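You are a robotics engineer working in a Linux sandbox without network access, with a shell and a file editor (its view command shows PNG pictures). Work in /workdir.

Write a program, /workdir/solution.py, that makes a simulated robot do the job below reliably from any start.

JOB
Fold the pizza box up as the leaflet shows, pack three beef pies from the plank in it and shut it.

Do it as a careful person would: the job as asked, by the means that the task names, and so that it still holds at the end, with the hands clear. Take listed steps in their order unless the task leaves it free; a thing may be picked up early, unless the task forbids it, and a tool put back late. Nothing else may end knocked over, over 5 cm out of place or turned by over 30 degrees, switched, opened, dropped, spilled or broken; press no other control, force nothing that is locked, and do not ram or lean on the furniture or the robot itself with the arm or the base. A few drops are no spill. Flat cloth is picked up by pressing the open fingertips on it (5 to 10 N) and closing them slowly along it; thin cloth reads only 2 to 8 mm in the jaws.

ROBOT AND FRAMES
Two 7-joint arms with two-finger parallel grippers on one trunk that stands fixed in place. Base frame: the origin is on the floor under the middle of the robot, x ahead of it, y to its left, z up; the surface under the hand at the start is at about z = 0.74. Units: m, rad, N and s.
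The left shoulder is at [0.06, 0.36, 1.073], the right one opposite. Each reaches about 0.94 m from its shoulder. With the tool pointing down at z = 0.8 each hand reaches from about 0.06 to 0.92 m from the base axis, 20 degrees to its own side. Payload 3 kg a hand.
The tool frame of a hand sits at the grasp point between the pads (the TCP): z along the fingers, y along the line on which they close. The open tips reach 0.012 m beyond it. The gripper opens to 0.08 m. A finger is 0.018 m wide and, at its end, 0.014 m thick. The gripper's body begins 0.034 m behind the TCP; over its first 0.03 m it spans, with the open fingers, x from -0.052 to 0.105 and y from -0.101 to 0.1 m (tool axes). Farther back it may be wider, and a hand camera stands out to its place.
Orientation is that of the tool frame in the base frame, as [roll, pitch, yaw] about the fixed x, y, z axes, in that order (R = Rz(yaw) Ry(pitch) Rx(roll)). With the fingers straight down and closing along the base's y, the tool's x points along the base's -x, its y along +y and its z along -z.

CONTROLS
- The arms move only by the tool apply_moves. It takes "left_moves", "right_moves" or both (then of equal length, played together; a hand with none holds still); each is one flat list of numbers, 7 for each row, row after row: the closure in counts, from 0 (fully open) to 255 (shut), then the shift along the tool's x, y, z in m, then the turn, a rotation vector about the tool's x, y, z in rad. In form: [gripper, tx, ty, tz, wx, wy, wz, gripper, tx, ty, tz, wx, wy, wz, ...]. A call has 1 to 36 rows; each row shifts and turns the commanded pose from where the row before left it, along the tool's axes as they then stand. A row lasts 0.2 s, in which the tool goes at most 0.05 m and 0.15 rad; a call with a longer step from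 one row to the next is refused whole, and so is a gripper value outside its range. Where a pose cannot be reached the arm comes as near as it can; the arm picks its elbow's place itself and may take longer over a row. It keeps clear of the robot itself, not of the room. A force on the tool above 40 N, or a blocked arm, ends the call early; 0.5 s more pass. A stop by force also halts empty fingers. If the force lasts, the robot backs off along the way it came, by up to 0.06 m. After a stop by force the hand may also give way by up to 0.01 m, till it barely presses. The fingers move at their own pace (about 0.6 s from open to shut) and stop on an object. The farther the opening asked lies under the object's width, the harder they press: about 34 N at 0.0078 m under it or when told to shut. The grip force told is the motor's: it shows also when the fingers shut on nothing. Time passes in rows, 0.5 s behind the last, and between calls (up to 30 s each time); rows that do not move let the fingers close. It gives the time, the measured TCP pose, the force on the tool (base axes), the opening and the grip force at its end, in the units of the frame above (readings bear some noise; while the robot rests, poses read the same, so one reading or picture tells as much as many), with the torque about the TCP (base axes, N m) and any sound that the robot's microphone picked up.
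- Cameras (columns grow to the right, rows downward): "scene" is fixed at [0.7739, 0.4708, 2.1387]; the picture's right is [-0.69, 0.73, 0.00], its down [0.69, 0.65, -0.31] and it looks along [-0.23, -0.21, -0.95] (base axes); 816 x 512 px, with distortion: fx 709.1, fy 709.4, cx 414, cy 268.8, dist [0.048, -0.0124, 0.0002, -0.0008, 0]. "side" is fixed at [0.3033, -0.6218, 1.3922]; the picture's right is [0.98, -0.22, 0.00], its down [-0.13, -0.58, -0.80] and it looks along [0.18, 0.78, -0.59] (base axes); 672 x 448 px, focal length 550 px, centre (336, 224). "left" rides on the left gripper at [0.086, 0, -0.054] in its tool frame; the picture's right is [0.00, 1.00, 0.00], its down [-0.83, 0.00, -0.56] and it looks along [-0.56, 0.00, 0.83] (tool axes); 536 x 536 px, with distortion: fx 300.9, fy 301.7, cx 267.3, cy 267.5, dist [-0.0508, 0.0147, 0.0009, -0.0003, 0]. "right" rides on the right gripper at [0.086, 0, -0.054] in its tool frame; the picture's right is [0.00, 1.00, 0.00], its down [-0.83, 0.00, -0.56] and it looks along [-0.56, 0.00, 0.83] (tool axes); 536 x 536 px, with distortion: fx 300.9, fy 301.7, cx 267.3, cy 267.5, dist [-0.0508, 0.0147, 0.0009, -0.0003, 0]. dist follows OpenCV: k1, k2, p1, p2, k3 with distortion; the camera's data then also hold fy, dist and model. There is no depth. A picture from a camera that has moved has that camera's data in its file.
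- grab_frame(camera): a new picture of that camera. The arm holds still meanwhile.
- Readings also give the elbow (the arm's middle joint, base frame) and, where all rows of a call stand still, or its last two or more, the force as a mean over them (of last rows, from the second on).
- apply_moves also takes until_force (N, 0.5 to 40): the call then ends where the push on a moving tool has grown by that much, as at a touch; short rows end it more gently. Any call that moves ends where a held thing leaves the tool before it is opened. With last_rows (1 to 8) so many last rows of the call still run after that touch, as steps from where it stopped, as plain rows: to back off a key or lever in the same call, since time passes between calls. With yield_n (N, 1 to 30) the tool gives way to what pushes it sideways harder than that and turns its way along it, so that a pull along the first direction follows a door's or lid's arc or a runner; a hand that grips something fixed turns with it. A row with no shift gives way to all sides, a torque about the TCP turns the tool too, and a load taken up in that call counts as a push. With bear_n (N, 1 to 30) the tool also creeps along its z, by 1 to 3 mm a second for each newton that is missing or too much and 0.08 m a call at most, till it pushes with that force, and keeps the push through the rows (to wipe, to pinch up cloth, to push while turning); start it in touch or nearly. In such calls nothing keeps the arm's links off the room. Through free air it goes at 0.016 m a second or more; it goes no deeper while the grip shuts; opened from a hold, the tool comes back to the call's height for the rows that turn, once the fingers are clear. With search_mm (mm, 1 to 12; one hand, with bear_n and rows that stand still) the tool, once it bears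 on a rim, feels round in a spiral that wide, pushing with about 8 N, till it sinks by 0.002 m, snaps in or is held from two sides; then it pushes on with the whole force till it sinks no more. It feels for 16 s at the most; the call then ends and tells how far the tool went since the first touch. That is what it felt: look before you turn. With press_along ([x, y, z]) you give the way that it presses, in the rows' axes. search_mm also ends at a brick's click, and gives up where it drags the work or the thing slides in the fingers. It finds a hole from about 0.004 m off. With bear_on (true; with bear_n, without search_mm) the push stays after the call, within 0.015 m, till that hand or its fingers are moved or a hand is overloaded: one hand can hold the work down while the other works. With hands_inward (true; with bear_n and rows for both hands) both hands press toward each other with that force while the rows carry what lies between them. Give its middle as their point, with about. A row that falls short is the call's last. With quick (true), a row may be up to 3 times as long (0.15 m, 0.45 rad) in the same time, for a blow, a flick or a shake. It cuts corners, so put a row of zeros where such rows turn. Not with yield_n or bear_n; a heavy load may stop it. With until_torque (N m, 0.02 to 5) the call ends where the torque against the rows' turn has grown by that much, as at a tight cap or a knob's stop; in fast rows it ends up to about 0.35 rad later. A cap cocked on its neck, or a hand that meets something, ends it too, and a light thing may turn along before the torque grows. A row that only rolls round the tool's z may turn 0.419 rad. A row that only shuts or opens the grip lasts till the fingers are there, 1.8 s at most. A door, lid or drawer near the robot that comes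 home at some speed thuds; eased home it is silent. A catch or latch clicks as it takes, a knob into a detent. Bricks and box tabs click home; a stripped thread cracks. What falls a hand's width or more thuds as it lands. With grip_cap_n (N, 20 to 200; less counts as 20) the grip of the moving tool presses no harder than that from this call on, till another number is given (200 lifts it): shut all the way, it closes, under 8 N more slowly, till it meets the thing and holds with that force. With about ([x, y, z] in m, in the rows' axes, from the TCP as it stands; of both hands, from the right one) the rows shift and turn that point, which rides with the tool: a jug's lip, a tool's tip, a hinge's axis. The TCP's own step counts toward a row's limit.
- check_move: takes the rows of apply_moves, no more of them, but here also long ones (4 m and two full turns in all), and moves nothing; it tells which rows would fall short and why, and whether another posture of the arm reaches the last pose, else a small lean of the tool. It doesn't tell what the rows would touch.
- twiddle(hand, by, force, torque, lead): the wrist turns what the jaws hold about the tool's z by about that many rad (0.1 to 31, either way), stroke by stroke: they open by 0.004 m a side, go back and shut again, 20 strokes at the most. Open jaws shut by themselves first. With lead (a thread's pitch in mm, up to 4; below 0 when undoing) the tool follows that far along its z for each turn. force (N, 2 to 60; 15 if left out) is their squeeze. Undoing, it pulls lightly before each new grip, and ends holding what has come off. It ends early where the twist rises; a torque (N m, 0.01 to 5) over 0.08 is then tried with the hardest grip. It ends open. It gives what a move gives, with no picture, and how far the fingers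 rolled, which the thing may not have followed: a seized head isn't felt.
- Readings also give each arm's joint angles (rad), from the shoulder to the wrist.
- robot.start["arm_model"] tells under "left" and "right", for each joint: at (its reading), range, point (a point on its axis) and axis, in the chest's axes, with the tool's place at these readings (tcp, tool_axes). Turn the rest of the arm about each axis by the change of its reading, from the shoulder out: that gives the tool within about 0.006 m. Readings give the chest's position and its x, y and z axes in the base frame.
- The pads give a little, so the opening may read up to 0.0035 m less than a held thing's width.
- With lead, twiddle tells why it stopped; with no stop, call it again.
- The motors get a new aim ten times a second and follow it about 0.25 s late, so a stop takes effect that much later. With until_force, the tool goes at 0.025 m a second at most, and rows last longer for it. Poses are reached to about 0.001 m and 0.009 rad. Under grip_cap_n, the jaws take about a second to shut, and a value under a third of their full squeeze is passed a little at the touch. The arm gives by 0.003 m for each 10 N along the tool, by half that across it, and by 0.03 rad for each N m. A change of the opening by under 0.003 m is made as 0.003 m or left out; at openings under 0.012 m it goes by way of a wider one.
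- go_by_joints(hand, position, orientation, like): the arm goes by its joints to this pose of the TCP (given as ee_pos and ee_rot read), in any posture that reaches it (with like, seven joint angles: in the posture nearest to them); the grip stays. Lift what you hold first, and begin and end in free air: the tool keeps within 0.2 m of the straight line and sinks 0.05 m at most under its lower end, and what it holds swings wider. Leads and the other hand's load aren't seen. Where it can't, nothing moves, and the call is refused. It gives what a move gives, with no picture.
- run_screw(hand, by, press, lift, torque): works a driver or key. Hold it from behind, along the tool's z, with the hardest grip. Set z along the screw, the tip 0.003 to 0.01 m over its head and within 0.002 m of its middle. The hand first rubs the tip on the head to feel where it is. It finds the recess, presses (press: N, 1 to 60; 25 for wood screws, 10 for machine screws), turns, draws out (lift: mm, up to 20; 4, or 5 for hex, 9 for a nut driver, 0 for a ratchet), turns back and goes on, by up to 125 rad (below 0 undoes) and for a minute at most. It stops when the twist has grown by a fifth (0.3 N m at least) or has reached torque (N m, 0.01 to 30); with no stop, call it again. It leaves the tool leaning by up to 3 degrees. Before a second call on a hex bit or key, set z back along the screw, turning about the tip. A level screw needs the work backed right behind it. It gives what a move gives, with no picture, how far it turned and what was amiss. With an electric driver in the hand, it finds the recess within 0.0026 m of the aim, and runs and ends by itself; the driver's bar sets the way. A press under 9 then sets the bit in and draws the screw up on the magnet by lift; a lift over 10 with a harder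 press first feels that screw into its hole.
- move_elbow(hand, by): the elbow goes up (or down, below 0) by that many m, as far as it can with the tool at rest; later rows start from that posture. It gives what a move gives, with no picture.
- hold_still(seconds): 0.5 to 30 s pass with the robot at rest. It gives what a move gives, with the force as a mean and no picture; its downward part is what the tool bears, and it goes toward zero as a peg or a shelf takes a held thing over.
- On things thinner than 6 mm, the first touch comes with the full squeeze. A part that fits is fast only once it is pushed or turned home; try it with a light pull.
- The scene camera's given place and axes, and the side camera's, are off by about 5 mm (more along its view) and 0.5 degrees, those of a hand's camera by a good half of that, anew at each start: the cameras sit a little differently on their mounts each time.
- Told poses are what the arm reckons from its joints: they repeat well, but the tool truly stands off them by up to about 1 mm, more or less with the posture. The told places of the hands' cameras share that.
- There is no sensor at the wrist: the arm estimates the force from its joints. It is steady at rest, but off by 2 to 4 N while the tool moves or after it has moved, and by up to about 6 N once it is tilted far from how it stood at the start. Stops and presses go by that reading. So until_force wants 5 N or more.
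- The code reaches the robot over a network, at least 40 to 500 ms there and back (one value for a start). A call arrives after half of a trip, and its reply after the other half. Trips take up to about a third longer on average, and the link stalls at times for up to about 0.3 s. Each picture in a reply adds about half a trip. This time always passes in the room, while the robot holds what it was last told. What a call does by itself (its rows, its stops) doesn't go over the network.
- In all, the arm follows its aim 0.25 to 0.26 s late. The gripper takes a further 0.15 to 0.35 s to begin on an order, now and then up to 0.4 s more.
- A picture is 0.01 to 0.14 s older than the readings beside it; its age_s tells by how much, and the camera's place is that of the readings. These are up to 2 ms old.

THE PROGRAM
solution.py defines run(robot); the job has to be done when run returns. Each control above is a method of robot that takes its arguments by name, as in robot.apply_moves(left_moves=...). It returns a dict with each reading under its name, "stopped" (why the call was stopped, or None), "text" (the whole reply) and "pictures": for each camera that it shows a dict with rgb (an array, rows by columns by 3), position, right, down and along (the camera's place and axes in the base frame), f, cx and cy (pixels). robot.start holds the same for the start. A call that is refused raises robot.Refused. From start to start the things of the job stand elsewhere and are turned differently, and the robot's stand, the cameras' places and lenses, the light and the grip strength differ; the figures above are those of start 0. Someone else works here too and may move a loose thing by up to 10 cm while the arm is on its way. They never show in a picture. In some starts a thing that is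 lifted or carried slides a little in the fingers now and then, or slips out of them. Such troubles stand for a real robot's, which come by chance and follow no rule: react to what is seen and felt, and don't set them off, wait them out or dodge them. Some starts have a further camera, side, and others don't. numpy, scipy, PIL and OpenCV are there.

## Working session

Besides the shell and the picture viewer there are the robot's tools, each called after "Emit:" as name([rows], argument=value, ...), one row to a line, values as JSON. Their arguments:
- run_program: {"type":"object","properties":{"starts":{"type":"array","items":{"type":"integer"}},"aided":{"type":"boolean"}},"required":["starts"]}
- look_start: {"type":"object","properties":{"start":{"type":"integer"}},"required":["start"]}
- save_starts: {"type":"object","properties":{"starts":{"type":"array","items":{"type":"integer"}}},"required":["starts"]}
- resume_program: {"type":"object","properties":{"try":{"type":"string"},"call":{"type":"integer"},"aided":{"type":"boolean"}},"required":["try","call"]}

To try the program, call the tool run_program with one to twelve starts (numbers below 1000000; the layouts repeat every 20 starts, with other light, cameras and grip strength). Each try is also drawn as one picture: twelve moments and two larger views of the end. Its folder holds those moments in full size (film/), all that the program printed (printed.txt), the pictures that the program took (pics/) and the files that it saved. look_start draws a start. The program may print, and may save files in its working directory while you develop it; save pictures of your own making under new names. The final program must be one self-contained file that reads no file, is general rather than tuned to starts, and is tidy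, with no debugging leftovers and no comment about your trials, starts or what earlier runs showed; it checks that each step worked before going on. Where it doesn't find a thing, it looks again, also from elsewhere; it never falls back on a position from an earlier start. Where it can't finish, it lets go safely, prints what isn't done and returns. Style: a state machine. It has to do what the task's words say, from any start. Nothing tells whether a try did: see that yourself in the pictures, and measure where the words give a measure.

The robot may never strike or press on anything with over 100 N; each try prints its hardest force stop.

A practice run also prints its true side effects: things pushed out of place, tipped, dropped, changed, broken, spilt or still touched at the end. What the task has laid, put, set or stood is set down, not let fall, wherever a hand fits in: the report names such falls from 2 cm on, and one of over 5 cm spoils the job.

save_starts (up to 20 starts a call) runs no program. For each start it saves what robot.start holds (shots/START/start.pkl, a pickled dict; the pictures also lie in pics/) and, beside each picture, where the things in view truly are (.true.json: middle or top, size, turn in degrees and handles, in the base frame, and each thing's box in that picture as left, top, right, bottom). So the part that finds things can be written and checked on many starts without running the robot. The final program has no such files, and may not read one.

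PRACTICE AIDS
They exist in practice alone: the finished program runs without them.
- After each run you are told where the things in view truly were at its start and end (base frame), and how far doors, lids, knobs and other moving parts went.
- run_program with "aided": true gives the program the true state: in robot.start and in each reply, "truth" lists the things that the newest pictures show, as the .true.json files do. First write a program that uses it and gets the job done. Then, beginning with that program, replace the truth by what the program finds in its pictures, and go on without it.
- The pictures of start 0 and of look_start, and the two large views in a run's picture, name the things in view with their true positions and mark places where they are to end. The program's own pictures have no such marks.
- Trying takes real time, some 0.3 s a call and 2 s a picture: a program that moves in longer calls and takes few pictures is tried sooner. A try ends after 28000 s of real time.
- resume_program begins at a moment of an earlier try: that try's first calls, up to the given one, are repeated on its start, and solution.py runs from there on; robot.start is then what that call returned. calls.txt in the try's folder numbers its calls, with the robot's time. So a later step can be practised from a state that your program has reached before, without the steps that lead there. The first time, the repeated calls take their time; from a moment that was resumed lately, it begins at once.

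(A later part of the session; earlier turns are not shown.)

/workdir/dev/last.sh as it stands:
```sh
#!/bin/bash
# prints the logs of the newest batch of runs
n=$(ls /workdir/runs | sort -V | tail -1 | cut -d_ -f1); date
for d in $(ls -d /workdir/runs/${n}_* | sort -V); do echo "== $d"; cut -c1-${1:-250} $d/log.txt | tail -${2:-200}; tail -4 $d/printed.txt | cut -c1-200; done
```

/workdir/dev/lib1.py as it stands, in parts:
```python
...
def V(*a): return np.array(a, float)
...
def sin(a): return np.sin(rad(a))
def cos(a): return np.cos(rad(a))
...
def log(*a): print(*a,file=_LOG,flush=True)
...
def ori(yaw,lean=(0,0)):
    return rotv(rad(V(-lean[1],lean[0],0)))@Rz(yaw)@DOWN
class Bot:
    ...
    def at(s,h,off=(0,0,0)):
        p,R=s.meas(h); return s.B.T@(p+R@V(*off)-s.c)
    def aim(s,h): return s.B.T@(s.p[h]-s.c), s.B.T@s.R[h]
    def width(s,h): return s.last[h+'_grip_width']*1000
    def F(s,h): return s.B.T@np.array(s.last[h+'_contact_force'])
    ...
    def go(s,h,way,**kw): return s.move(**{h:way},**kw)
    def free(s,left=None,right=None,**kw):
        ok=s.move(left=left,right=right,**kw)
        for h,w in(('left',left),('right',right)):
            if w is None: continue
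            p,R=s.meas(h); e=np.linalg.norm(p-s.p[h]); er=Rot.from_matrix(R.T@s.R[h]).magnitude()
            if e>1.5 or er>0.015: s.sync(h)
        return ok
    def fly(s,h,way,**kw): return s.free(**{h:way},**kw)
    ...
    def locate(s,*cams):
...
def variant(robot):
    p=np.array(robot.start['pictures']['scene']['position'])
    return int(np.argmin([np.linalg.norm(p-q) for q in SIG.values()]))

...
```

Emit:
run_program(starts=[13,33,53], aided=true)

```text
start 13: the program ran to its end; ended at 29 s after 19 calls; force stops 1, the hardest at 40 N; side effects: none; picture: runs/020_start13/film.png
truly, at the start (base frame, m): pizza box middle [0.462, -0.012, 0.741], turned -177.0 degrees; beef pie middle [0.536, 0.318, 0.766], turned -100.0 degrees; pizza box inside top [0.462, -0.014, 0.743], turned -177.0 degrees; beef pie middle [0.344, 0.354, 0.766], turned -20.0 degrees; beef pie middle [0.438, 0.324, 0.766], turned -60.0 degrees; plank middle [0.439, 0.33, 0.746], turned 80.0 degrees; pizza box right side middle [0.347, -0.018, 0.741], turned to 0.0 degrees (shut 90.0, open 0.0); pizza box back wall middle [0.468, -0.133, 0.741], turned to -0.0 degrees (shut 90.0, open 0.0); pizza box right back ear middle [0.353, -0.138, 0.741], turned to 0.0 degrees (shut 90.0, open 0.0); pizza box front wall middle [0.456, 0.108, 0.741], turned to -0.0 degrees (shut 90.0, open 0.0); pizza box right front ear middle [0.341, 0.104, 0.741], turned to -0.0 degrees (shut 90.0, open 0.0); pizza box left side middle [0.578, -0.007, 0.741], turned to 0.0 degrees (shut 90.0, open 0.0); pizza box wall top middle [0.455, 0.136, 0.741], turned to -0.0 degrees (shut 90.0, open 0.0); pizza box left back ear middle [0.584, -0.127, 0.741], turned to 0.0 degrees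 (shut 90.0, open 0.0); pizza box inner wall middle [0.453, 0.162, 0.741], turned to 0.0 degrees (shut 90.0, open 0.0); pizza box lid middle [0.474, -0.248, 0.741], turned to 0.0 degrees (shut 90.0, open 0.0)
truly, at the end (base frame, m): pizza box middle [0.453, -0.017, 0.741], turned -176.0 degrees; beef pie middle [0.536, 0.318, 0.766], turned -100.0 degrees; pizza box inside top [0.454, -0.018, 0.743], turned -176.0 degrees; beef pie middle [0.344, 0.354, 0.766], turned -20.0 degrees; beef pie middle [0.438, 0.324, 0.766], turned -60.0 degrees; pizza box left side middle [0.569, -0.008, 0.742], turned to 1.1 degrees (shut 90.0, open 0.0); pizza box left back ear middle [0.578, -0.128, 0.742], turned to 0.4 degrees (shut 90.0, open 0.0); pizza box left front ear middle [0.559, 0.114, 0.742], turned to 0.6 degrees (shut 90.0, open 0.0); pizza box back wall middle [0.462, -0.137, 0.741], turned to 0.0 degrees (shut 90.0, open 0.0); pizza box front wall middle [0.444, 0.104, 0.742], turned to 0.2 degrees (shut 90.0, open 0.0); pizza box wall top middle [0.442, 0.131, 0.742], turned to -0.0 degrees (shut 90.0, open 0.0); box leaflet middle [0.769, -0.043, 0.873], turned -85.0 degrees; pizza box lid flap middle [0.479, -0.363, 0.742], turned to 0.0 degrees (shut 90.0, open 0.0); pizza box lid middle [0.471, -0.252, 0.741], turned to -0.0 degrees (shut 90.0, open 0.0); pizza box inner wall middle [0.44, 0.158, 0.742], turned to -0.0 degrees (shut 90.0, open 0.0); pizza box right side middle [0.338, -0.025, 0.742], turned to 0.1 degrees (shut 90.0, open 0.0)
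truly, parts that move: pizza box right side turns from 90 (shut) to 0 (open) degrees: 0 at the start, 0 to 8.2 on the way, 0.1 at the end; pizza box back wall turns from 90 (shut) to 0 (open) degrees: -0 at the start, -0 to 0.3 on the way, 0 at the end; pizza box right back ear turns from 90 (shut) to 0 (open) degrees: 0 at the start, 0 to 0.4 on the way, 0.4 at the end; pizza box front wall turns from 90 (shut) to 0 (open) degrees: -0 at the start, -0 to 0.4 on the way, 0.2 at the end; pizza box right front ear turns from 90 (shut) to 0 (open) degrees: -0 at the start, -0 to -0 on the way, 0 at the end; pizza box left side turns from 90 (shut) to 0 (open) degrees: 0 at the start, 0 to 1.1 on the way, 1.1 at the end; pizza box wall top turns from 90 (shut) to 0 (open) degrees: -0 at the start, -0 to -0 on the way, -0 at the end; pizza box left back ear turns from 90 (shut) to 0 (open) degrees: 0 at the start, 0 to 0.4 on the way, 0.4 at the end

start 33: the program ran to its end; ended at 29 s after 18 calls; force stops 3, the hardest at 40 N; side effects: none; picture: runs/020_start33/film.png
truly, at the start (base frame, m): pizza box middle [0.462, -0.012, 0.741], turned -177.0 degrees; beef pie middle [0.536, 0.319, 0.766], turned -100.0 degrees; pizza box inside top [0.462, -0.014, 0.743], turned -177.0 degrees; beef pie middle [0.343, 0.354, 0.766], turned -20.0 degrees; beef pie middle [0.438, 0.325, 0.766], turned -60.0 degrees; plank middle [0.439, 0.33, 0.746], turned 80.0 degrees; pizza box left side middle [0.578, -0.006, 0.741], turned to 0.0 degrees (shut 90.0, open 0.0); pizza box left back ear middle [0.584, -0.126, 0.741], turned to 0.0 degrees (shut 90.0, open 0.0); box leaflet middle [0.769, -0.042, 0.873], turned -85.0 degrees; pizza box back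 wall middle [0.468, -0.133, 0.741], turned to -0.0 degrees (shut 90.0, open 0.0); pizza box left front ear middle [0.571, 0.116, 0.741], turned to -0.0 degrees (shut 90.0, open 0.0); pizza box front wall middle [0.456, 0.108, 0.741], turned to -0.0 degrees (shut 90.0, open 0.0); pizza box wall top middle [0.455, 0.136, 0.741], turned to -0.0 degrees (shut 90.0, open 0.0); pizza box right side middle [0.347, -0.018, 0.741], turned to 0.0 degrees (shut 90.0, open 0.0); pizza box inner wall middle [0.453, 0.163, 0.741], turned to 0.0 degrees (shut 90.0, open 0.0); pizza box right back ear middle [0.353, -0.138, 0.741], turned to 0.0 degrees (shut 90.0, open 0.0)
truly, at the end (base frame, m): pizza box middle [0.464, -0.016, 0.742], turned -177.0 degrees; beef pie middle [0.536, 0.319, 0.766], turned -100.0 degrees; pizza box inside top [0.465, -0.018, 0.743], turned -177.0 degrees; beef pie middle [0.343, 0.354, 0.766], turned -20.0 degrees; beef pie middle [0.438, 0.325, 0.766], turned -60.0 degrees; pizza box left side middle [0.58, -0.009, 0.742], turned to 0.3 degrees (shut 90.0, open 0.0); pizza box left back ear middle [0.587, -0.129, 0.742], turned to 0.7 degrees (shut 90.0, open 0.0); pizza box left front ear middle [0.572, 0.113, 0.742], turned to 1.0 degrees (shut 90.0, open 0.0); pizza box front wall middle [0.457, 0.105, 0.742], turned to 0.0 degrees (shut 90.0, open 0.0); pizza box back wall middle [0.472, -0.137, 0.742], turned to -0.0 degrees (shut 90.0, open 0.0); pizza box wall top middle [0.456, 0.132, 0.742], turned to -0.0 degrees (shut 90.0, open 0.0); pizza box lid flap middle [0.485, -0.363, 0.741], turned to 0.0 degrees (shut 90.0, open 0.0); box leaflet middle [0.769, -0.042, 0.873], turned -85.0 degrees; pizza box inner wall middle [0.454, 0.159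, 0.742], turned to -0.0 degrees (shut 90.0, open 0.0); pizza box lid middle [0.479, -0.252, 0.741], turned to 0.0 degrees (shut 90.0, open 0.0); pizza box right side middle [0.349, -0.023, 0.742], turned to 0.8 degrees (shut 90.0, open 0.0)
truly, parts that move: pizza box left side turns from 90 (shut) to 0 (open) degrees: 0 at the start, 0 to 0.6 on the way, 0.3 at the end; pizza box left back ear turns from 90 (shut) to 0 (open) degrees: 0 at the start, 0 to 0.7 on the way, 0.7 at the end; pizza box back wall turns from 90 (shut) to 0 (open) degrees: -0 at the start, -0 to 0.1 on the way, -0 at the end; pizza box left front ear turns from 90 (shut) to 0 (open) degrees: -0 at the start, -0 to 1.1 on the way, 1 at the end; pizza box front wall turns from 90 (shut) to 0 (open) degrees: -0 at the start, -0 to 0.4 on the way, 0 at the end; pizza box wall top turns from 90 (shut) to 0 (open) degrees: -0 at the start, -0 to -0 on the way, -0 at the end; pizza box right side turns from 90 (shut) to 0 (open) degrees: 0 at the start, 0 to 0.9 on the way, 0.8 at the end; pizza box inner wall turns from 90 (shut) to 0 (open) degrees: 0 at the start, 0 to 0 on the way, -0 at the end

start 53: the program ran to its end; ended at 29 s after 19 calls; force stops 1, the hardest at 40 N; side effects: none; picture: runs/020_start53/film.png
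truly, at the start (base frame, m): pizza box middle [0.462, -0.012, 0.741], turned -177.0 degrees; beef pie middle [0.536, 0.319, 0.766], turned -100.0 degrees; pizza box inside top [0.462, -0.014, 0.743], turned -177.0 degrees; beef pie middle [0.343, 0.354, 0.766], turned -20.0 degrees; beef pie middle [0.438, 0.325, 0.766], turned -60.0 degrees; pizza box back wall middle [0.468, -0.133, 0.741], turned to -0.0 degrees (shut 90.0, open 0.0); pizza box left back ear middle [0.584, -0.126, 0.741], turned to 0.0 degrees (shut 90.0, open 0.0); pizza box left side middle [0.578, -0.006, 0.741], turned to 0.0 degrees (shut 90.0, open 0.0); plank middle [0.439, 0.33, 0.746], turned 80.0 degrees; pizza box right back ear middle [0.353, -0.138, 0.741], turned to 0.0 degrees (shut 90.0, open 0.0); pizza box right side middle [0.347, -0.018, 0.741], turned to 0.0 degrees (shut 90.0, open 0.0); pizza box lid middle [0.474, -0.248, 0.741], turned to 0.0 degrees (shut 90.0, open 0.0); pizza box front wall middle [0.456, 0.108, 0.741], turned to -0.0 degrees (shut 90.0, open 0.0); pizza box left lid wing middle [0.58, -0.246, 0.741], turned to 0.0 degrees (shut 90.0, open 0.0); box leaflet middle [0.769, -0.042, 0.873], turned -85.0 degrees; pizza box left front ear middle [0.571, 0.116, 0.741], turned to -0.0 degrees (shut 90.0, open 0.0)
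truly, at the end (base frame, m): pizza box middle [0.467, -0.015, 0.741], turned -177.0 degrees; beef pie middle [0.536, 0.319, 0.766], turned -100.0 degrees; pizza box inside top [0.467, -0.017, 0.743], turned -177.0 degrees; beef pie middle [0.343, 0.354, 0.766], turned -20.0 degrees; beef pie middle [0.438, 0.325, 0.766], turned -60.0 degrees; pizza box left side middle [0.582, -0.01, 0.742], turned to 0.0 degrees (shut 90.0, open 0.0); pizza box left back ear middle [0.588, -0.13, 0.742], turned to 0.3 degrees (shut 90.0, open 0.0); pizza box left front ear middle [0.576, 0.113, 0.742], turned to 0.2 degrees (shut 90.0, open 0.0); pizza box front wall middle [0.461, 0.105, 0.742], turned to 0.1 degrees (shut 90.0, open 0.0); pizza box back wall middle [0.473, -0.136, 0.741], turned to -0.0 degrees (shut 90.0, open 0.0); pizza box wall top middle [0.459, 0.133, 0.742], turned to -0.0 degrees (shut 90.0, open 0.0); box leaflet middle [0.769, -0.042, 0.873], turned -85.0 degrees; pizza box lid flap middle [0.484, -0.362, 0.742], turned to 0.0 degrees (shut 90.0, open 0.0); pizza box inner wall middle [0.458, 0.159, 0.742], turned to -0.0 degrees (shut 90.0, open 0.0); pizza box lid middle [0.478, -0.251, 0.741], turned to 0.0 degrees (shut 90.0, open 0.0); pizza box right side middle [0.351, -0.021, 0.742], turned to 0.9 degrees (shut 90.0, open 0.0)
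truly, parts that move: pizza box back wall turns from 90 (shut) to 0 (open) degrees: -0 at the start, -0 to 0.2 on the way, -0 at the end; pizza box left back ear turns from 90 (shut) to 0 (open) degrees: 0 at the start, 0 to 0.3 on the way, 0.3 at the end; pizza box left side turns from 90 (shut) to 0 (open) degrees: 0 at the start, 0 to 7.6 on the way, 0 at the end; pizza box right back ear turns from 90 (shut) to 0 (open) degrees: 0 at the start, 0 to 0.2 on the way, 0.2 at the end; pizza box right side turns from 90 (shut) to 0 (open) degrees: 0 at the start, 0 to 2.7 on the way, 0.9 at the end; pizza box lid turns from 90 (shut) to 0 (open) degrees: 0 at the start, -0.2 to 0 on the way, 0 at the end; pizza box front wall turns from 90 (shut) to 0 (open) degrees: -0 at the start, -0 to 0.1 on the way, 0.1 at the end; pizza box left lid wing turns from 90 (shut) to 0 (open) degrees: 0 at the start, 0 to 0 on the way, 0 at the end
```

```bash
cd /workdir; bash dev/last.sh 330
```

```text
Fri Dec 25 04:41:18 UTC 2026
== /workdir/runs/020_start13
variant 0
box [462.3 -12.4] 3.0 
r press 10 under 7 zo 0.6 cap 20 side 0 | a0.0 zo0.6 w75.4 g15 P20 | a2.2 zo2.3 w75.4 g13 P17 | a4.6 zo4.5 w75.1 g13 P18 | a8.2 zo7.5 w74.9 g13 P16 | a0.0 zo10.7 w69.8 g0 P14 | rest 0.1
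box [469.3 -13.6] 2.7 
  STOP stopped in row 1 (left hand): the force on the tool passed its limit at 40 N (the readings
l press 10 under 7 zo 0.6 cap 200 side 0 | a0.2 zo1.5 w71.3 g3 P16 | a1.1 zo2.6 w69.1 g0 P-0 | a1.1 zo5.5 w64.3 g0 P16 | a1.1 zo7.4 w56.9 g0 P16 | rest 1.1
box [453.3 -16.6] 4.3 
== /workdir/runs/020_start33
variant 1
box [462.2 -12.4] 2.9 
  STOP stopped in row 4 (left hand): the force on the tool passed its limit at 40 N (the readings
  STOP stopped in row 1 (left hand): the force on the tool passed its limit at 40 N (the readings
r press 10 under 7 zo 0.3 cap 20 side 6 | a0.7 zo0.5 w76.4 g0 P2 | a0.9 zo2.2 w73.1 g0 P3 | a0.9 zo4.6 w67.2 g0 P20 | a0.9 zo6.7 w60.5 g0 P20 | rest 0.9
box [472.4 -12.2] 2.6 
  STOP stopped in row 3 (left hand): the force on the tool passed its limit at 40 N (the readings
l press 11 under 10 zo 0.3 cap 20 side 6 | a0.6 zo0.5 w74.2 g0 P6 | a0.3 zo3.7 w66.9 g0 P21 | a0.3 zo5.0 w57.4 g1 P21 | a0.3 zo6.7 w47.6 g0 P20 | rest 0.3
box [464.4 -15.7] 3.4 
== /workdir/runs/020_start53
variant 2
box [462.2 -12.4] 2.9 
  STOP stopped in row 3 (left hand): the force on the tool passed its limit at 40 N (the readings
r press 11 under 12 zo 0.0 cap 20 side 0 | a0.5 zo1.2 w76.6 g0 P1 | a0.3 zo2.5 w71.8 g16 P23 | a2.7 zo4.5 w71.4 g18 P23 | a0.9 zo6.7 w59.6 g0 P19 | rest 0.9
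box [469.4 -13.7] 2.6 
l press 8 under 5 zo -0.5 cap 20 side 0 | a0.0 zo1.1 w74.7 g6 P17 | a2.2 zo2.8 w74.7 g6 P16 | a4.4 zo4.9 w74.7 g6 P12 | a7.6 zo7.5 w74.4 g6 P13 | a0.0 zo11.3 w71.8 g0 P12 | rest 0.0
box [466.7 -15.4] 2.8 
```

```bash
cd /workdir; cat > dev/e12.py <<'EOF'
def pl(b,h,H,o,L,yaw,key,press,under,drift,zo_t=1.1,tilt=28,gap=3):
    o=V(*o,0); H=V(*H,0); s=np.sign((ori(yaw).T@o)[1])
    R=lambda f: ori(yaw,-f*o[:2]); d=80-gap-L
    def pose(f,w,x,dz):
        return H+o*(x-14)+Z*(3+dz)-R(f)@V(0,-s*(w/2+14),12),R(f)
    tip=lambda k:b.at(h,(0,k*s*b.width(h)/2,12))[2]
    p=pose(0,80,-d-22,0)[0]
    b.fly(h,[(V(*p[:2],70),R(0),80),(p+Z*8,),(p+Z*3,)])
    b.go(h,[(p-Z*5,),(None,)],step=2.5); ci,co=tip(-1)-3,tip(1)-3; P0=b.F(h)[2]
    f0=float(np.degrees((ci-co)/80))+0.2
    b.go(h,[(p+Z*4,),pose(f0,80,-d,4+ci),pose(f0,80,-d,1.5+ci)],step=12)
    b.go(h,[pose(f0,80,-d,ci-press),(None,)],step=2.5); zs=[tip(1)-co]
    for i in range(2):
        if abs(zs[-1]-zo_t)<0.35: break
        f0+=float(np.degrees((zo_t-zs[-1])/94)); b.go(h,[pose(f0,80,-d,ci-press)]); zs.append(tip(1)-co)
    w=80-gap; P1=b.F(h)[2]
    ok=b.go(h,[(*pose(f0,w,-d-1,ci-press),w-under)]+[(None,)]*4,grip_cap_n=20)
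    w0=b.width(h); g0=b.last[h+'_gripper_force']; z1=tip(1)-co
    d1=w0-L+14
    chord=lambda f: d1*cos(f)+np.sqrt(max(0,L*L-(d1*sin(f))**2))-14
    out=[]
    for fs in(np.arange(1,10.1,1),list(np.arange(12,tilt+0.1,2))):
        ok=ok and b.go(h,[(*pose(f0+f,chord(f),-d-1-drift*min(f,16),ci-press),min(w-under,chord(f)-under+3)) for f in fs])
        out.append('a%s w%.1f g%.0f P%.0f'%(b.T().get(key,{}).get('now'),b.width(h),b.last[h+'_gripper_force'],b.F(h)[2]))
    b.go(h,[(None,None,80),(None,),(None,),(None,)],grip_cap_n=200)
    p,_=b.aim(h); b.fly(h,[(p+Z*14,),(V(*p[:2],70),R(0))])
    log(key,'cal %.1f %.1f P%.0f'%(ci,co,P0),'zo',np.array(zs),'P%.0f'%P1,'| w%.1f g%.0f zo%.1f |'%(w0,g0,z1),' | '.join(out),'| rest',b.T().get(key,{}).get('now'))
def run(robot):
    k=variant(robot); log('variant',k)
    b=Bot(robot); b.locate('side')
    b.free(right=(V(0,-340,200),ori(90)),left=(V(0,250,200),ori(-90),80))
    T=[(8,10,0.5),(9,14,1.0),(7,8,0.5)][k]
    for s,key in((-1,'right side'),(1,'left side')):
        pl(b,'left',(s*91.5,0),(s,0),47.5,-90,key,*T); b.locate()
    b.fly('left',(V(0,160,110),ori(-90))); pl(b,'left',(0,148),(0,1),48,0,'wall top',*T); b.locate()
    b.fly('left',(V(0,280,200),ori(-90))); b.locate('scene')
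    for s,key in((-1,'right lid wing'),(1,'left lid wing')):
        pl(b,'right',(s*87.1,-245),(s,0),38,90,key,*T); b.locate()
    pl(b,'right',(0,-328),(0,-1),37.5,0,'lid flap',*T); b.locate('right')
EOF
cat dev/lib1.py dev/e12.py > solution.py
```

```text
(no output)
```

Emit:
run_program(starts=[13,33,53], aided=true)

```text
start 13: the program ran to its end; ended at 117 s after 61 calls; force stops 1, the hardest at 40 N; side effects: none; picture: runs/021_start13/film.png
truly, at the start (base frame, m): pizza box middle [0.462, -0.012, 0.741], turned -177.0 degrees; beef pie middle [0.536, 0.318, 0.766], turned -100.0 degrees; pizza box inside top [0.462, -0.014, 0.743], turned -177.0 degrees; beef pie middle [0.344, 0.354, 0.766], turned -20.0 degrees; beef pie middle [0.438, 0.324, 0.766], turned -60.0 degrees; plank middle [0.439, 0.33, 0.746], turned 80.0 degrees; pizza box right side middle [0.347, -0.018, 0.741], turned to 0.0 degrees (shut 90.0, open 0.0); pizza box back wall middle [0.468, -0.133, 0.741], turned to -0.0 degrees (shut 90.0, open 0.0); pizza box right back ear middle [0.353, -0.138, 0.741], turned to 0.0 degrees (shut 90.0, open 0.0); pizza box front wall middle [0.456, 0.108, 0.741], turned to -0.0 degrees (shut 90.0, open 0.0); pizza box right front ear middle [0.341, 0.104, 0.741], turned to -0.0 degrees (shut 90.0, open 0.0); pizza box left side middle [0.578, -0.007, 0.741], turned to 0.0 degrees (shut 90.0, open 0.0); pizza box wall top middle [0.455, 0.136, 0.741], turned to -0.0 degrees (shut 90.0, open 0.0); pizza box left back ear middle [0.584, -0.127, 0.741], turned to 0.0 degrees (shut 90.0, open 0.0); pizza box inner wall middle [0.453, 0.162, 0.741], turned to 0.0 degrees (shut 90.0, open 0.0); pizza box lid middle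 [0.474, -0.248, 0.741], turned to 0.0 degrees (shut 90.0, open 0.0)
truly, at the end (base frame, m): pizza box middle [0.464, -0.014, 0.742], turned -178.0 degrees; beef pie middle [0.536, 0.318, 0.766], turned -100.0 degrees; pizza box inside top [0.464, -0.016, 0.743], turned -178.0 degrees; beef pie middle [0.344, 0.354, 0.766], turned -20.0 degrees; beef pie middle [0.438, 0.324, 0.766], turned -60.0 degrees; pizza box lid flap middle [0.477, -0.361, 0.742], turned to 1.4 degrees (shut 90.0, open 0.0); pizza box lid middle [0.473, -0.25, 0.741], turned to 0.2 degrees (shut 90.0, open 0.0); pizza box left lid wing middle [0.578, -0.25, 0.742], turned to 0.3 degrees (shut 90.0, open 0.0); pizza box right lid wing middle [0.367, -0.258, 0.742], turned to 0.8 degrees (shut 90.0, open 0.0); pizza box inner wall middle [0.457, 0.161, 0.742], turned to 0.3 degrees (shut 90.0, open 0.0); plank middle [0.439, 0.33, 0.746], turned 80.0 degrees; pizza box back wall middle [0.468, -0.135, 0.742], turned to -0.2 degrees (shut 90.0, open 0.0); pizza box wall top middle [0.458, 0.134, 0.742], turned to 0.3 degrees (shut 90.0, open 0.0); pizza box front wall middle [0.459, 0.106, 0.742], turned to -0.0 degrees (shut 90.0, open 0.0); pizza box left back ear middle [0.584, -0.13, 0.742], turned to 0.3 degrees (shut 90.0, open 0.0); pizza box right back ear middle [0.353, -0.139, 0.742], turned to 0.3 degrees (shut 90.0, open 0.0)
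truly, parts that move: pizza box right side turns from 90 (shut) to 0 (open) degrees: 0 at the start, 0 to 0.7 on the way, 0.6 at the end; pizza box back wall turns from 90 (shut) to 0 (open) degrees: -0 at the start, -0.3 to 0.2 on the way, -0.2 at the end; pizza box right back ear turns from 90 (shut) to 0 (open) degrees: 0 at the start, 0 to 0.5 on the way, 0.3 at the end; pizza box front wall turns from 90 (shut) to 0 (open) degrees: -0 at the start, -0 to 0.4 on the way, -0 at the end; pizza box right front ear turns from 90 (shut) to 0 (open) degrees: -0 at the start, -0 to 0.3 on the way, 0.2 at the end; pizza box left side turns from 90 (shut) to 0 (open) degrees: 0 at the start, 0 to 1.1 on the way, 0.8 at the end; pizza box wall top turns from 90 (shut) to 0 (open) degrees: -0 at the start, -0.1 to 0.5 on the way, 0.3 at the end; pizza box left back ear turns from 90 (shut) to 0 (open) degrees: 0 at the start, 0 to 0.4 on the way, 0.3 at the end

start 33: the program ran to its end; ended at 106 s after 60 calls; force stops 4, the hardest at 40 N; side effects: none; picture: runs/021_start33/film.png
truly, at the start (base frame, m): pizza box middle [0.462, -0.012, 0.741], turned -177.0 degrees; beef pie middle [0.536, 0.319, 0.766], turned -100.0 degrees; pizza box inside top [0.462, -0.014, 0.743], turned -177.0 degrees; beef pie middle [0.343, 0.354, 0.766], turned -20.0 degrees; beef pie middle [0.438, 0.325, 0.766], turned -60.0 degrees; plank middle [0.439, 0.33, 0.746], turned 80.0 degrees; pizza box left side middle [0.578, -0.006, 0.741], turned to 0.0 degrees (shut 90.0, open 0.0); pizza box left back ear middle [0.584, -0.126, 0.741], turned to 0.0 degrees (shut 90.0, open 0.0); box leaflet middle [0.769, -0.042, 0.873], turned -85.0 degrees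; pizza box back wall middle [0.468, -0.133, 0.741], turned to -0.0 degrees (shut 90.0, open 0.0); pizza box left front ear middle [0.571, 0.116, 0.741], turned to -0.0 degrees (shut 90.0, open 0.0); pizza box front wall middle [0.456, 0.108, 0.741], turned to -0.0 degrees (shut 90.0, open 0.0); pizza box wall top middle [0.455, 0.136, 0.741], turned to -0.0 degrees (shut 90.0, open 0.0); pizza box right side middle [0.347, -0.018, 0.741], turned to 0.0 degrees (shut 90.0, open 0.0); pizza box inner wall middle [0.453, 0.163, 0.741], turned to 0.0 degrees (shut 90.0, open 0.0); pizza box right back ear middle [0.353, -0.138, 0.741], turned to 0.0 degrees (shut 90.0, open 0.0)
truly, at the end (base frame, m): pizza box middle [0.438, -0.044, 0.742], turned -177.0 degrees; beef pie middle [0.536, 0.319, 0.766], turned -100.0 degrees; pizza box inside top [0.438, -0.046, 0.743], turned -177.0 degrees; beef pie middle [0.343, 0.354, 0.766], turned -20.0 degrees; beef pie middle [0.438, 0.325, 0.766], turned -60.0 degrees; pizza box lid flap middle [0.455, -0.391, 0.742], turned to 1.2 degrees (shut 90.0, open 0.0); pizza box lid middle [0.45, -0.28, 0.741], turned to 0.1 degrees (shut 90.0, open 0.0); pizza box left lid wing middle [0.556, -0.278, 0.742], turned to 0.4 degrees (shut 90.0, open 0.0); pizza box right lid wing middle [0.344, -0.289, 0.742], turned to 0.7 degrees (shut 90.0, open 0.0); pizza box inner wall middle [0.429, 0.131, 0.742], turned to -0.1 degrees (shut 90.0, open 0.0); plank middle [0.439, 0.33, 0.746], turned 80.0 degrees; pizza box back wall middle [0.444, -0.165, 0.742], turned to -0.2 degrees (shut 90.0, open 0.0); pizza box wall top middle [0.43, 0.104, 0.742], turned to 0.5 degrees (shut 90.0, open 0.0); pizza box front wall middle [0.432, 0.077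, 0.742], turned to -0.0 degrees (shut 90.0, open 0.0); pizza box left back ear middle [0.559, -0.158, 0.742], turned to 0.5 degrees (shut 90.0, open 0.0); pizza box right back ear middle [0.328, -0.17, 0.742], turned to 0.3 degrees (shut 90.0, open 0.0)
truly, parts that move: pizza box left side turns from 90 (shut) to 0 (open) degrees: 0 at the start, 0 to 0.8 on the way, 0.7 at the end; pizza box left back ear turns from 90 (shut) to 0 (open) degrees: 0 at the start, 0 to 0.7 on the way, 0.5 at the end; pizza box back wall turns from 90 (shut) to 0 (open) degrees: -0 at the start, -0.3 to 0.1 on the way, -0.2 at the end; pizza box left front ear turns from 90 (shut) to 0 (open) degrees: -0 at the start, -0 to 0.5 on the way, 0.5 at the end; pizza box front wall turns from 90 (shut) to 0 (open) degrees: -0 at the start, -0 to 0.4 on the way, -0 at the end; pizza box wall top turns from 90 (shut) to 0 (open) degrees: -0 at the start, -0.1 to 7.5 on the way, 0.5 at the end; pizza box right side turns from 90 (shut) to 0 (open) degrees: 0 at the start, 0 to 1.4 on the way, 0.8 at the end; pizza box inner wall turns from 90 (shut) to 0 (open) degrees: 0 at the start, -0.1 to 7.4 on the way, -0.1 at the end

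start 53: the program ran to its end; ended at 117 s after 64 calls; force stops 1, the hardest at 40 N; side effects: none; picture: runs/021_start53/film.png
truly, at the start (base frame, m): pizza box middle [0.462, -0.012, 0.741], turned -177.0 degrees; beef pie middle [0.536, 0.319, 0.766], turned -100.0 degrees; pizza box inside top [0.462, -0.014, 0.743], turned -177.0 degrees; beef pie middle [0.343, 0.354, 0.766], turned -20.0 degrees; beef pie middle [0.438, 0.325, 0.766], turned -60.0 degrees; pizza box back wall middle [0.468, -0.133, 0.741], turned to -0.0 degrees (shut 90.0, open 0.0); pizza box left back ear middle [0.584, -0.126, 0.741], turned to 0.0 degrees (shut 90.0, open 0.0); pizza box left side middle [0.578, -0.006, 0.741], turned to 0.0 degrees (shut 90.0, open 0.0); plank middle [0.439, 0.33, 0.746], turned 80.0 degrees; pizza box right back ear middle [0.353, -0.138, 0.741], turned to 0.0 degrees (shut 90.0, open 0.0); pizza box right side middle [0.347, -0.018, 0.741], turned to 0.0 degrees (shut 90.0, open 0.0); pizza box lid middle [0.474, -0.248, 0.741], turned to 0.0 degrees (shut 90.0, open 0.0); pizza box front wall middle [0.456, 0.108, 0.741], turned to -0.0 degrees (shut 90.0, open 0.0); pizza box left lid wing middle [0.58, -0.246, 0.741], turned to 0.0 degrees (shut 90.0, open 0.0); box leaflet middle [0.769, -0.042, 0.873], turned -85.0 degrees; pizza box left front ear middle [0.571, 0.116, 0.741], turned to -0.0 degrees (shut 90.0, open 0.0)
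truly, at the end (base frame, m): pizza box middle [0.458, -0.017, 0.742], turned -177.0 degrees; beef pie middle [0.536, 0.319, 0.766], turned -100.0 degrees; pizza box inside top [0.458, -0.018, 0.743], turned -177.0 degrees; beef pie middle [0.343, 0.354, 0.766], turned -20.0 degrees; beef pie middle [0.438, 0.325, 0.766], turned -60.0 degrees; pizza box lid flap middle [0.476, -0.363, 0.742], turned to 0.7 degrees (shut 90.0, open 0.0); pizza box lid middle [0.47, -0.253, 0.741], turned to 0.1 degrees (shut 90.0, open 0.0); pizza box right lid wing middle [0.365, -0.261, 0.742], turned to 0.2 degrees (shut 90.0, open 0.0); pizza box left lid wing middle [0.576, -0.25, 0.742], turned to 0.8 degrees (shut 90.0, open 0.0); pizza box inner wall middle [0.449, 0.158, 0.742], turned to 0.5 degrees (shut 90.0, open 0.0); pizza box back wall middle [0.464, -0.137, 0.742], turned to -0.1 degrees (shut 90.0, open 0.0); plank middle [0.439, 0.33, 0.746], turned 80.0 degrees; pizza box wall top middle [0.45, 0.131, 0.742], turned to 0.9 degrees (shut 90.0, open 0.0); pizza box front wall middle [0.452, 0.104, 0.742], turned to -0.0 degrees (shut 90.0, open 0.0); pizza box right back ear middle [0.349, -0.143, 0.742], turned to 0.3 degrees (shut 90.0, open 0.0); pizza box left back ear middle [0.579, -0.131, 0.742], turned to 0.2 degrees (shut 90.0, open 0.0)
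truly, parts that move: pizza box back wall turns from 90 (shut) to 0 (open) degrees: -0 at the start, -0.2 to 0.1 on the way, -0.1 at the end; pizza box left back ear turns from 90 (shut) to 0 (open) degrees: 0 at the start, 0 to 0.2 on the way, 0.2 at the end; pizza box left side turns from 90 (shut) to 0 (open) degrees: 0 at the start, 0 to 1.2 on the way, 0.9 at the end; pizza box right back ear turns from 90 (shut) to 0 (open) degrees: 0 at the start, 0 to 0.4 on the way, 0.3 at the end; pizza box right side turns from 90 (shut) to 0 (open) degrees: 0 at the start, 0 to 0.5 on the way, 0.5 at the end; pizza box lid turns from 90 (shut) to 0 (open) degrees: 0 at the start, -0.1 to 0.1 on the way, 0.1 at the end; pizza box front wall turns from 90 (shut) to 0 (open) degrees: -0 at the start, -0 to 0.2 on the way, -0 at the end; pizza box left lid wing turns from 90 (shut) to 0 (open) degrees: 0 at the start, 0 to 0.8 on the way, 0.8 at the end
```

```bash
cd /workdir; bash dev/last.sh 330
```

```text
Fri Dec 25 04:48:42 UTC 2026
== /workdir/runs/021_start13
variant 0
box [462.3 -12.4] 3.0 
right side cal -0.0 0.0 P9 zo [1.3] P14 | w71.0 g11 zo1.8 | a0.7 w63.6 g0 P12 | a0.7 w54.2 g0 P10 | rest 0.7
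box [493.9 -13.5] 1.6 
left side cal 0.2 0.2 P10 zo [1.5 1.3] P14 | w67.7 g2 zo1.7 | a1.1 w60.0 g0 P9 | a1.1 w55.4 g0 P10 | rest 1.1
box [466.6 -16.1] 2.5 
wall top cal -0.0 0.0 P10 zo [1.3] P14 | w69.4 g5 zo1.4 | a0.2 w61.7 g0 P11 | a0.2 w55.4 g0 P12 | rest 0.3
box [469.3 -47.1] 3.1 
box [469.  -47.1] 3.0 
  STOP stopped in row 1 (right hand): the force on the tool passed its limit at 40 N (the reading
right lid wing cal -0.0 0.0 P17 zo [0.8] P17 | w75.6 g16 zo1.1 | a0.3 w66.7 g0 P14 | a0.3 w53.5 g0 P16 | rest 0.6
box [484.3 -44.3] 3.9 
left lid wing cal 0.1 -0.1 P14 zo [1.4] P18 | w69.8 g8 zo2.2 | a0.1 w61.0 g0 P11 | a0.1 w50.6 g0 P10 | rest 0.3
box [465.2 -44.6] 2.0 
lid flap cal -0.1 -0.1 P16 zo [1.1] P20 | w72.7 g15 zo1.8 | a1.4 w64.3 g0 P14 | a1.4 w51.6 g0 P10 | rest 1.4
box [463.6 -14.3] 2.2 
== /workdir/runs/021_start33
variant 1
box [462.2 -12.4] 2.9 
  STOP stopped in row 4 (left hand): the force on the tool passed its limit at 40 N (the readings
right side cal 0.1 0.1 P12 zo [0.8] P19 | w64.1 g2 zo1.6 | a1.4 w57.7 g0 P4 | a1.4 w57.7 g0 P4 | rest 1.4
box [486.2 -14.7] 1.9 
left side cal -0.1 -0.1 P16 zo [1.4] P20 | w63.8 g3 zo2.2 | a0.8 w51.5 g0 P13 | a0.8 w46.8 g0 P12 | rest 0.8
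box [442. -19.] 3.6 
wall top cal 0.5 0.3 P18 zo [1.] P22 | w71.4 g16 zo1.4 | a7.5 w63.0 g11 P17 | a0.3 w51.8 g0 P13 | rest 0.5
box [446.  -56.6] 4.1 
box [445.9 -56.4] 4.0 
  STOP stopped in row 4 (right hand): the force on the tool passed its limit at 40 N (the reading
right lid wing cal 0.2 0.2 P12 zo [0.8] P20 | w76.7 g18 zo1.1 | a0.7 w61.9 g0 P15 | a0.7 w58.5 g0 P4 | rest 0.7
box [466.1 -54.1] 5.4 
  STOP stopped in row 4 (right hand): the force on the tool passed its limit at 40 N (the reading
left lid wing cal 0.2 0.0 P12 zo [1.8 1. ] P17 | w66.1 g9 zo1.9 | a0.3 w54.3 g0 P12 | a0.4 w51.0 g0 P1 | rest 0.4
box [439.9 -54.1] 2.7 
  STOP stopped in row 3 (right hand): the force on the tool passed its limit at 40 N (the reading
lid flap cal 0.1 0.1 P17 zo [0.7 1.4] P20 | w77.0 g19 zo1.6 | a1.2 w71.4 g0 P6 | a1.2 w71.4 g0 P6 | rest 1.2
box [438.  -43.8] 2.8 
== /workdir/runs/021_start53
variant 2
box [462.2 -12.4] 2.9 
right side cal 0.3 0.3 P13 zo [1.5 1.4] P13 | w72.9 g9 zo1.5 | a0.5 w67.7 g0 P12 | a0.5 w58.1 g0 P13 | rest 0.5
box [484.5 -13.9] 1.9 
left side cal 0.4 0.4 P13 zo [2.4 1.1] P14 | w71.8 g6 zo1.6 | a1.2 w65.5 g0 P9 | a1.2 w57.0 g0 P9 | rest 1.2
box [460.6 -17.7] 3.2 
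wall top cal 0.6 0.4 P13 zo [1.7 1.2] P14 | w73.3 g12 zo1.2 | a1.0 w67.7 g0 P10 | a1.0 w61.4 g0 P12 | rest 0.9
box [462.7 -42.6] 2.8 
box [462.9 -42.6] 2.9 
  STOP stopped in row 7 (right hand): the force on the tool passed its limit at 40 N (the reading
right lid wing cal 0.0 -0.0 P15 zo [1.7 0.9] P17 | w74.4 g12 zo0.9 | a0.1 w73.3 g0 P2 | a0.1 w73.3 g0 P2 | rest 0.1
box [473.2 -41.3] 4.2 
left lid wing cal 0.0 -0.0 P18 zo [1.4] P19 | w73.3 g9 zo1.9 | a0.8 w66.6 g0 P13 | a0.8 w52.5 g0 P13 | rest 0.8
box [458.7 -41.4] 2.8 
lid flap cal 0.1 0.1 P13 zo [1.7 1.2] P15 | w72.9 g9 zo1.8 | a0.7 w67.7 g0 P12 | a0.7 w52.5 g0 P9 | rest 0.7
box [457.9 -16.6] 2.9 
```

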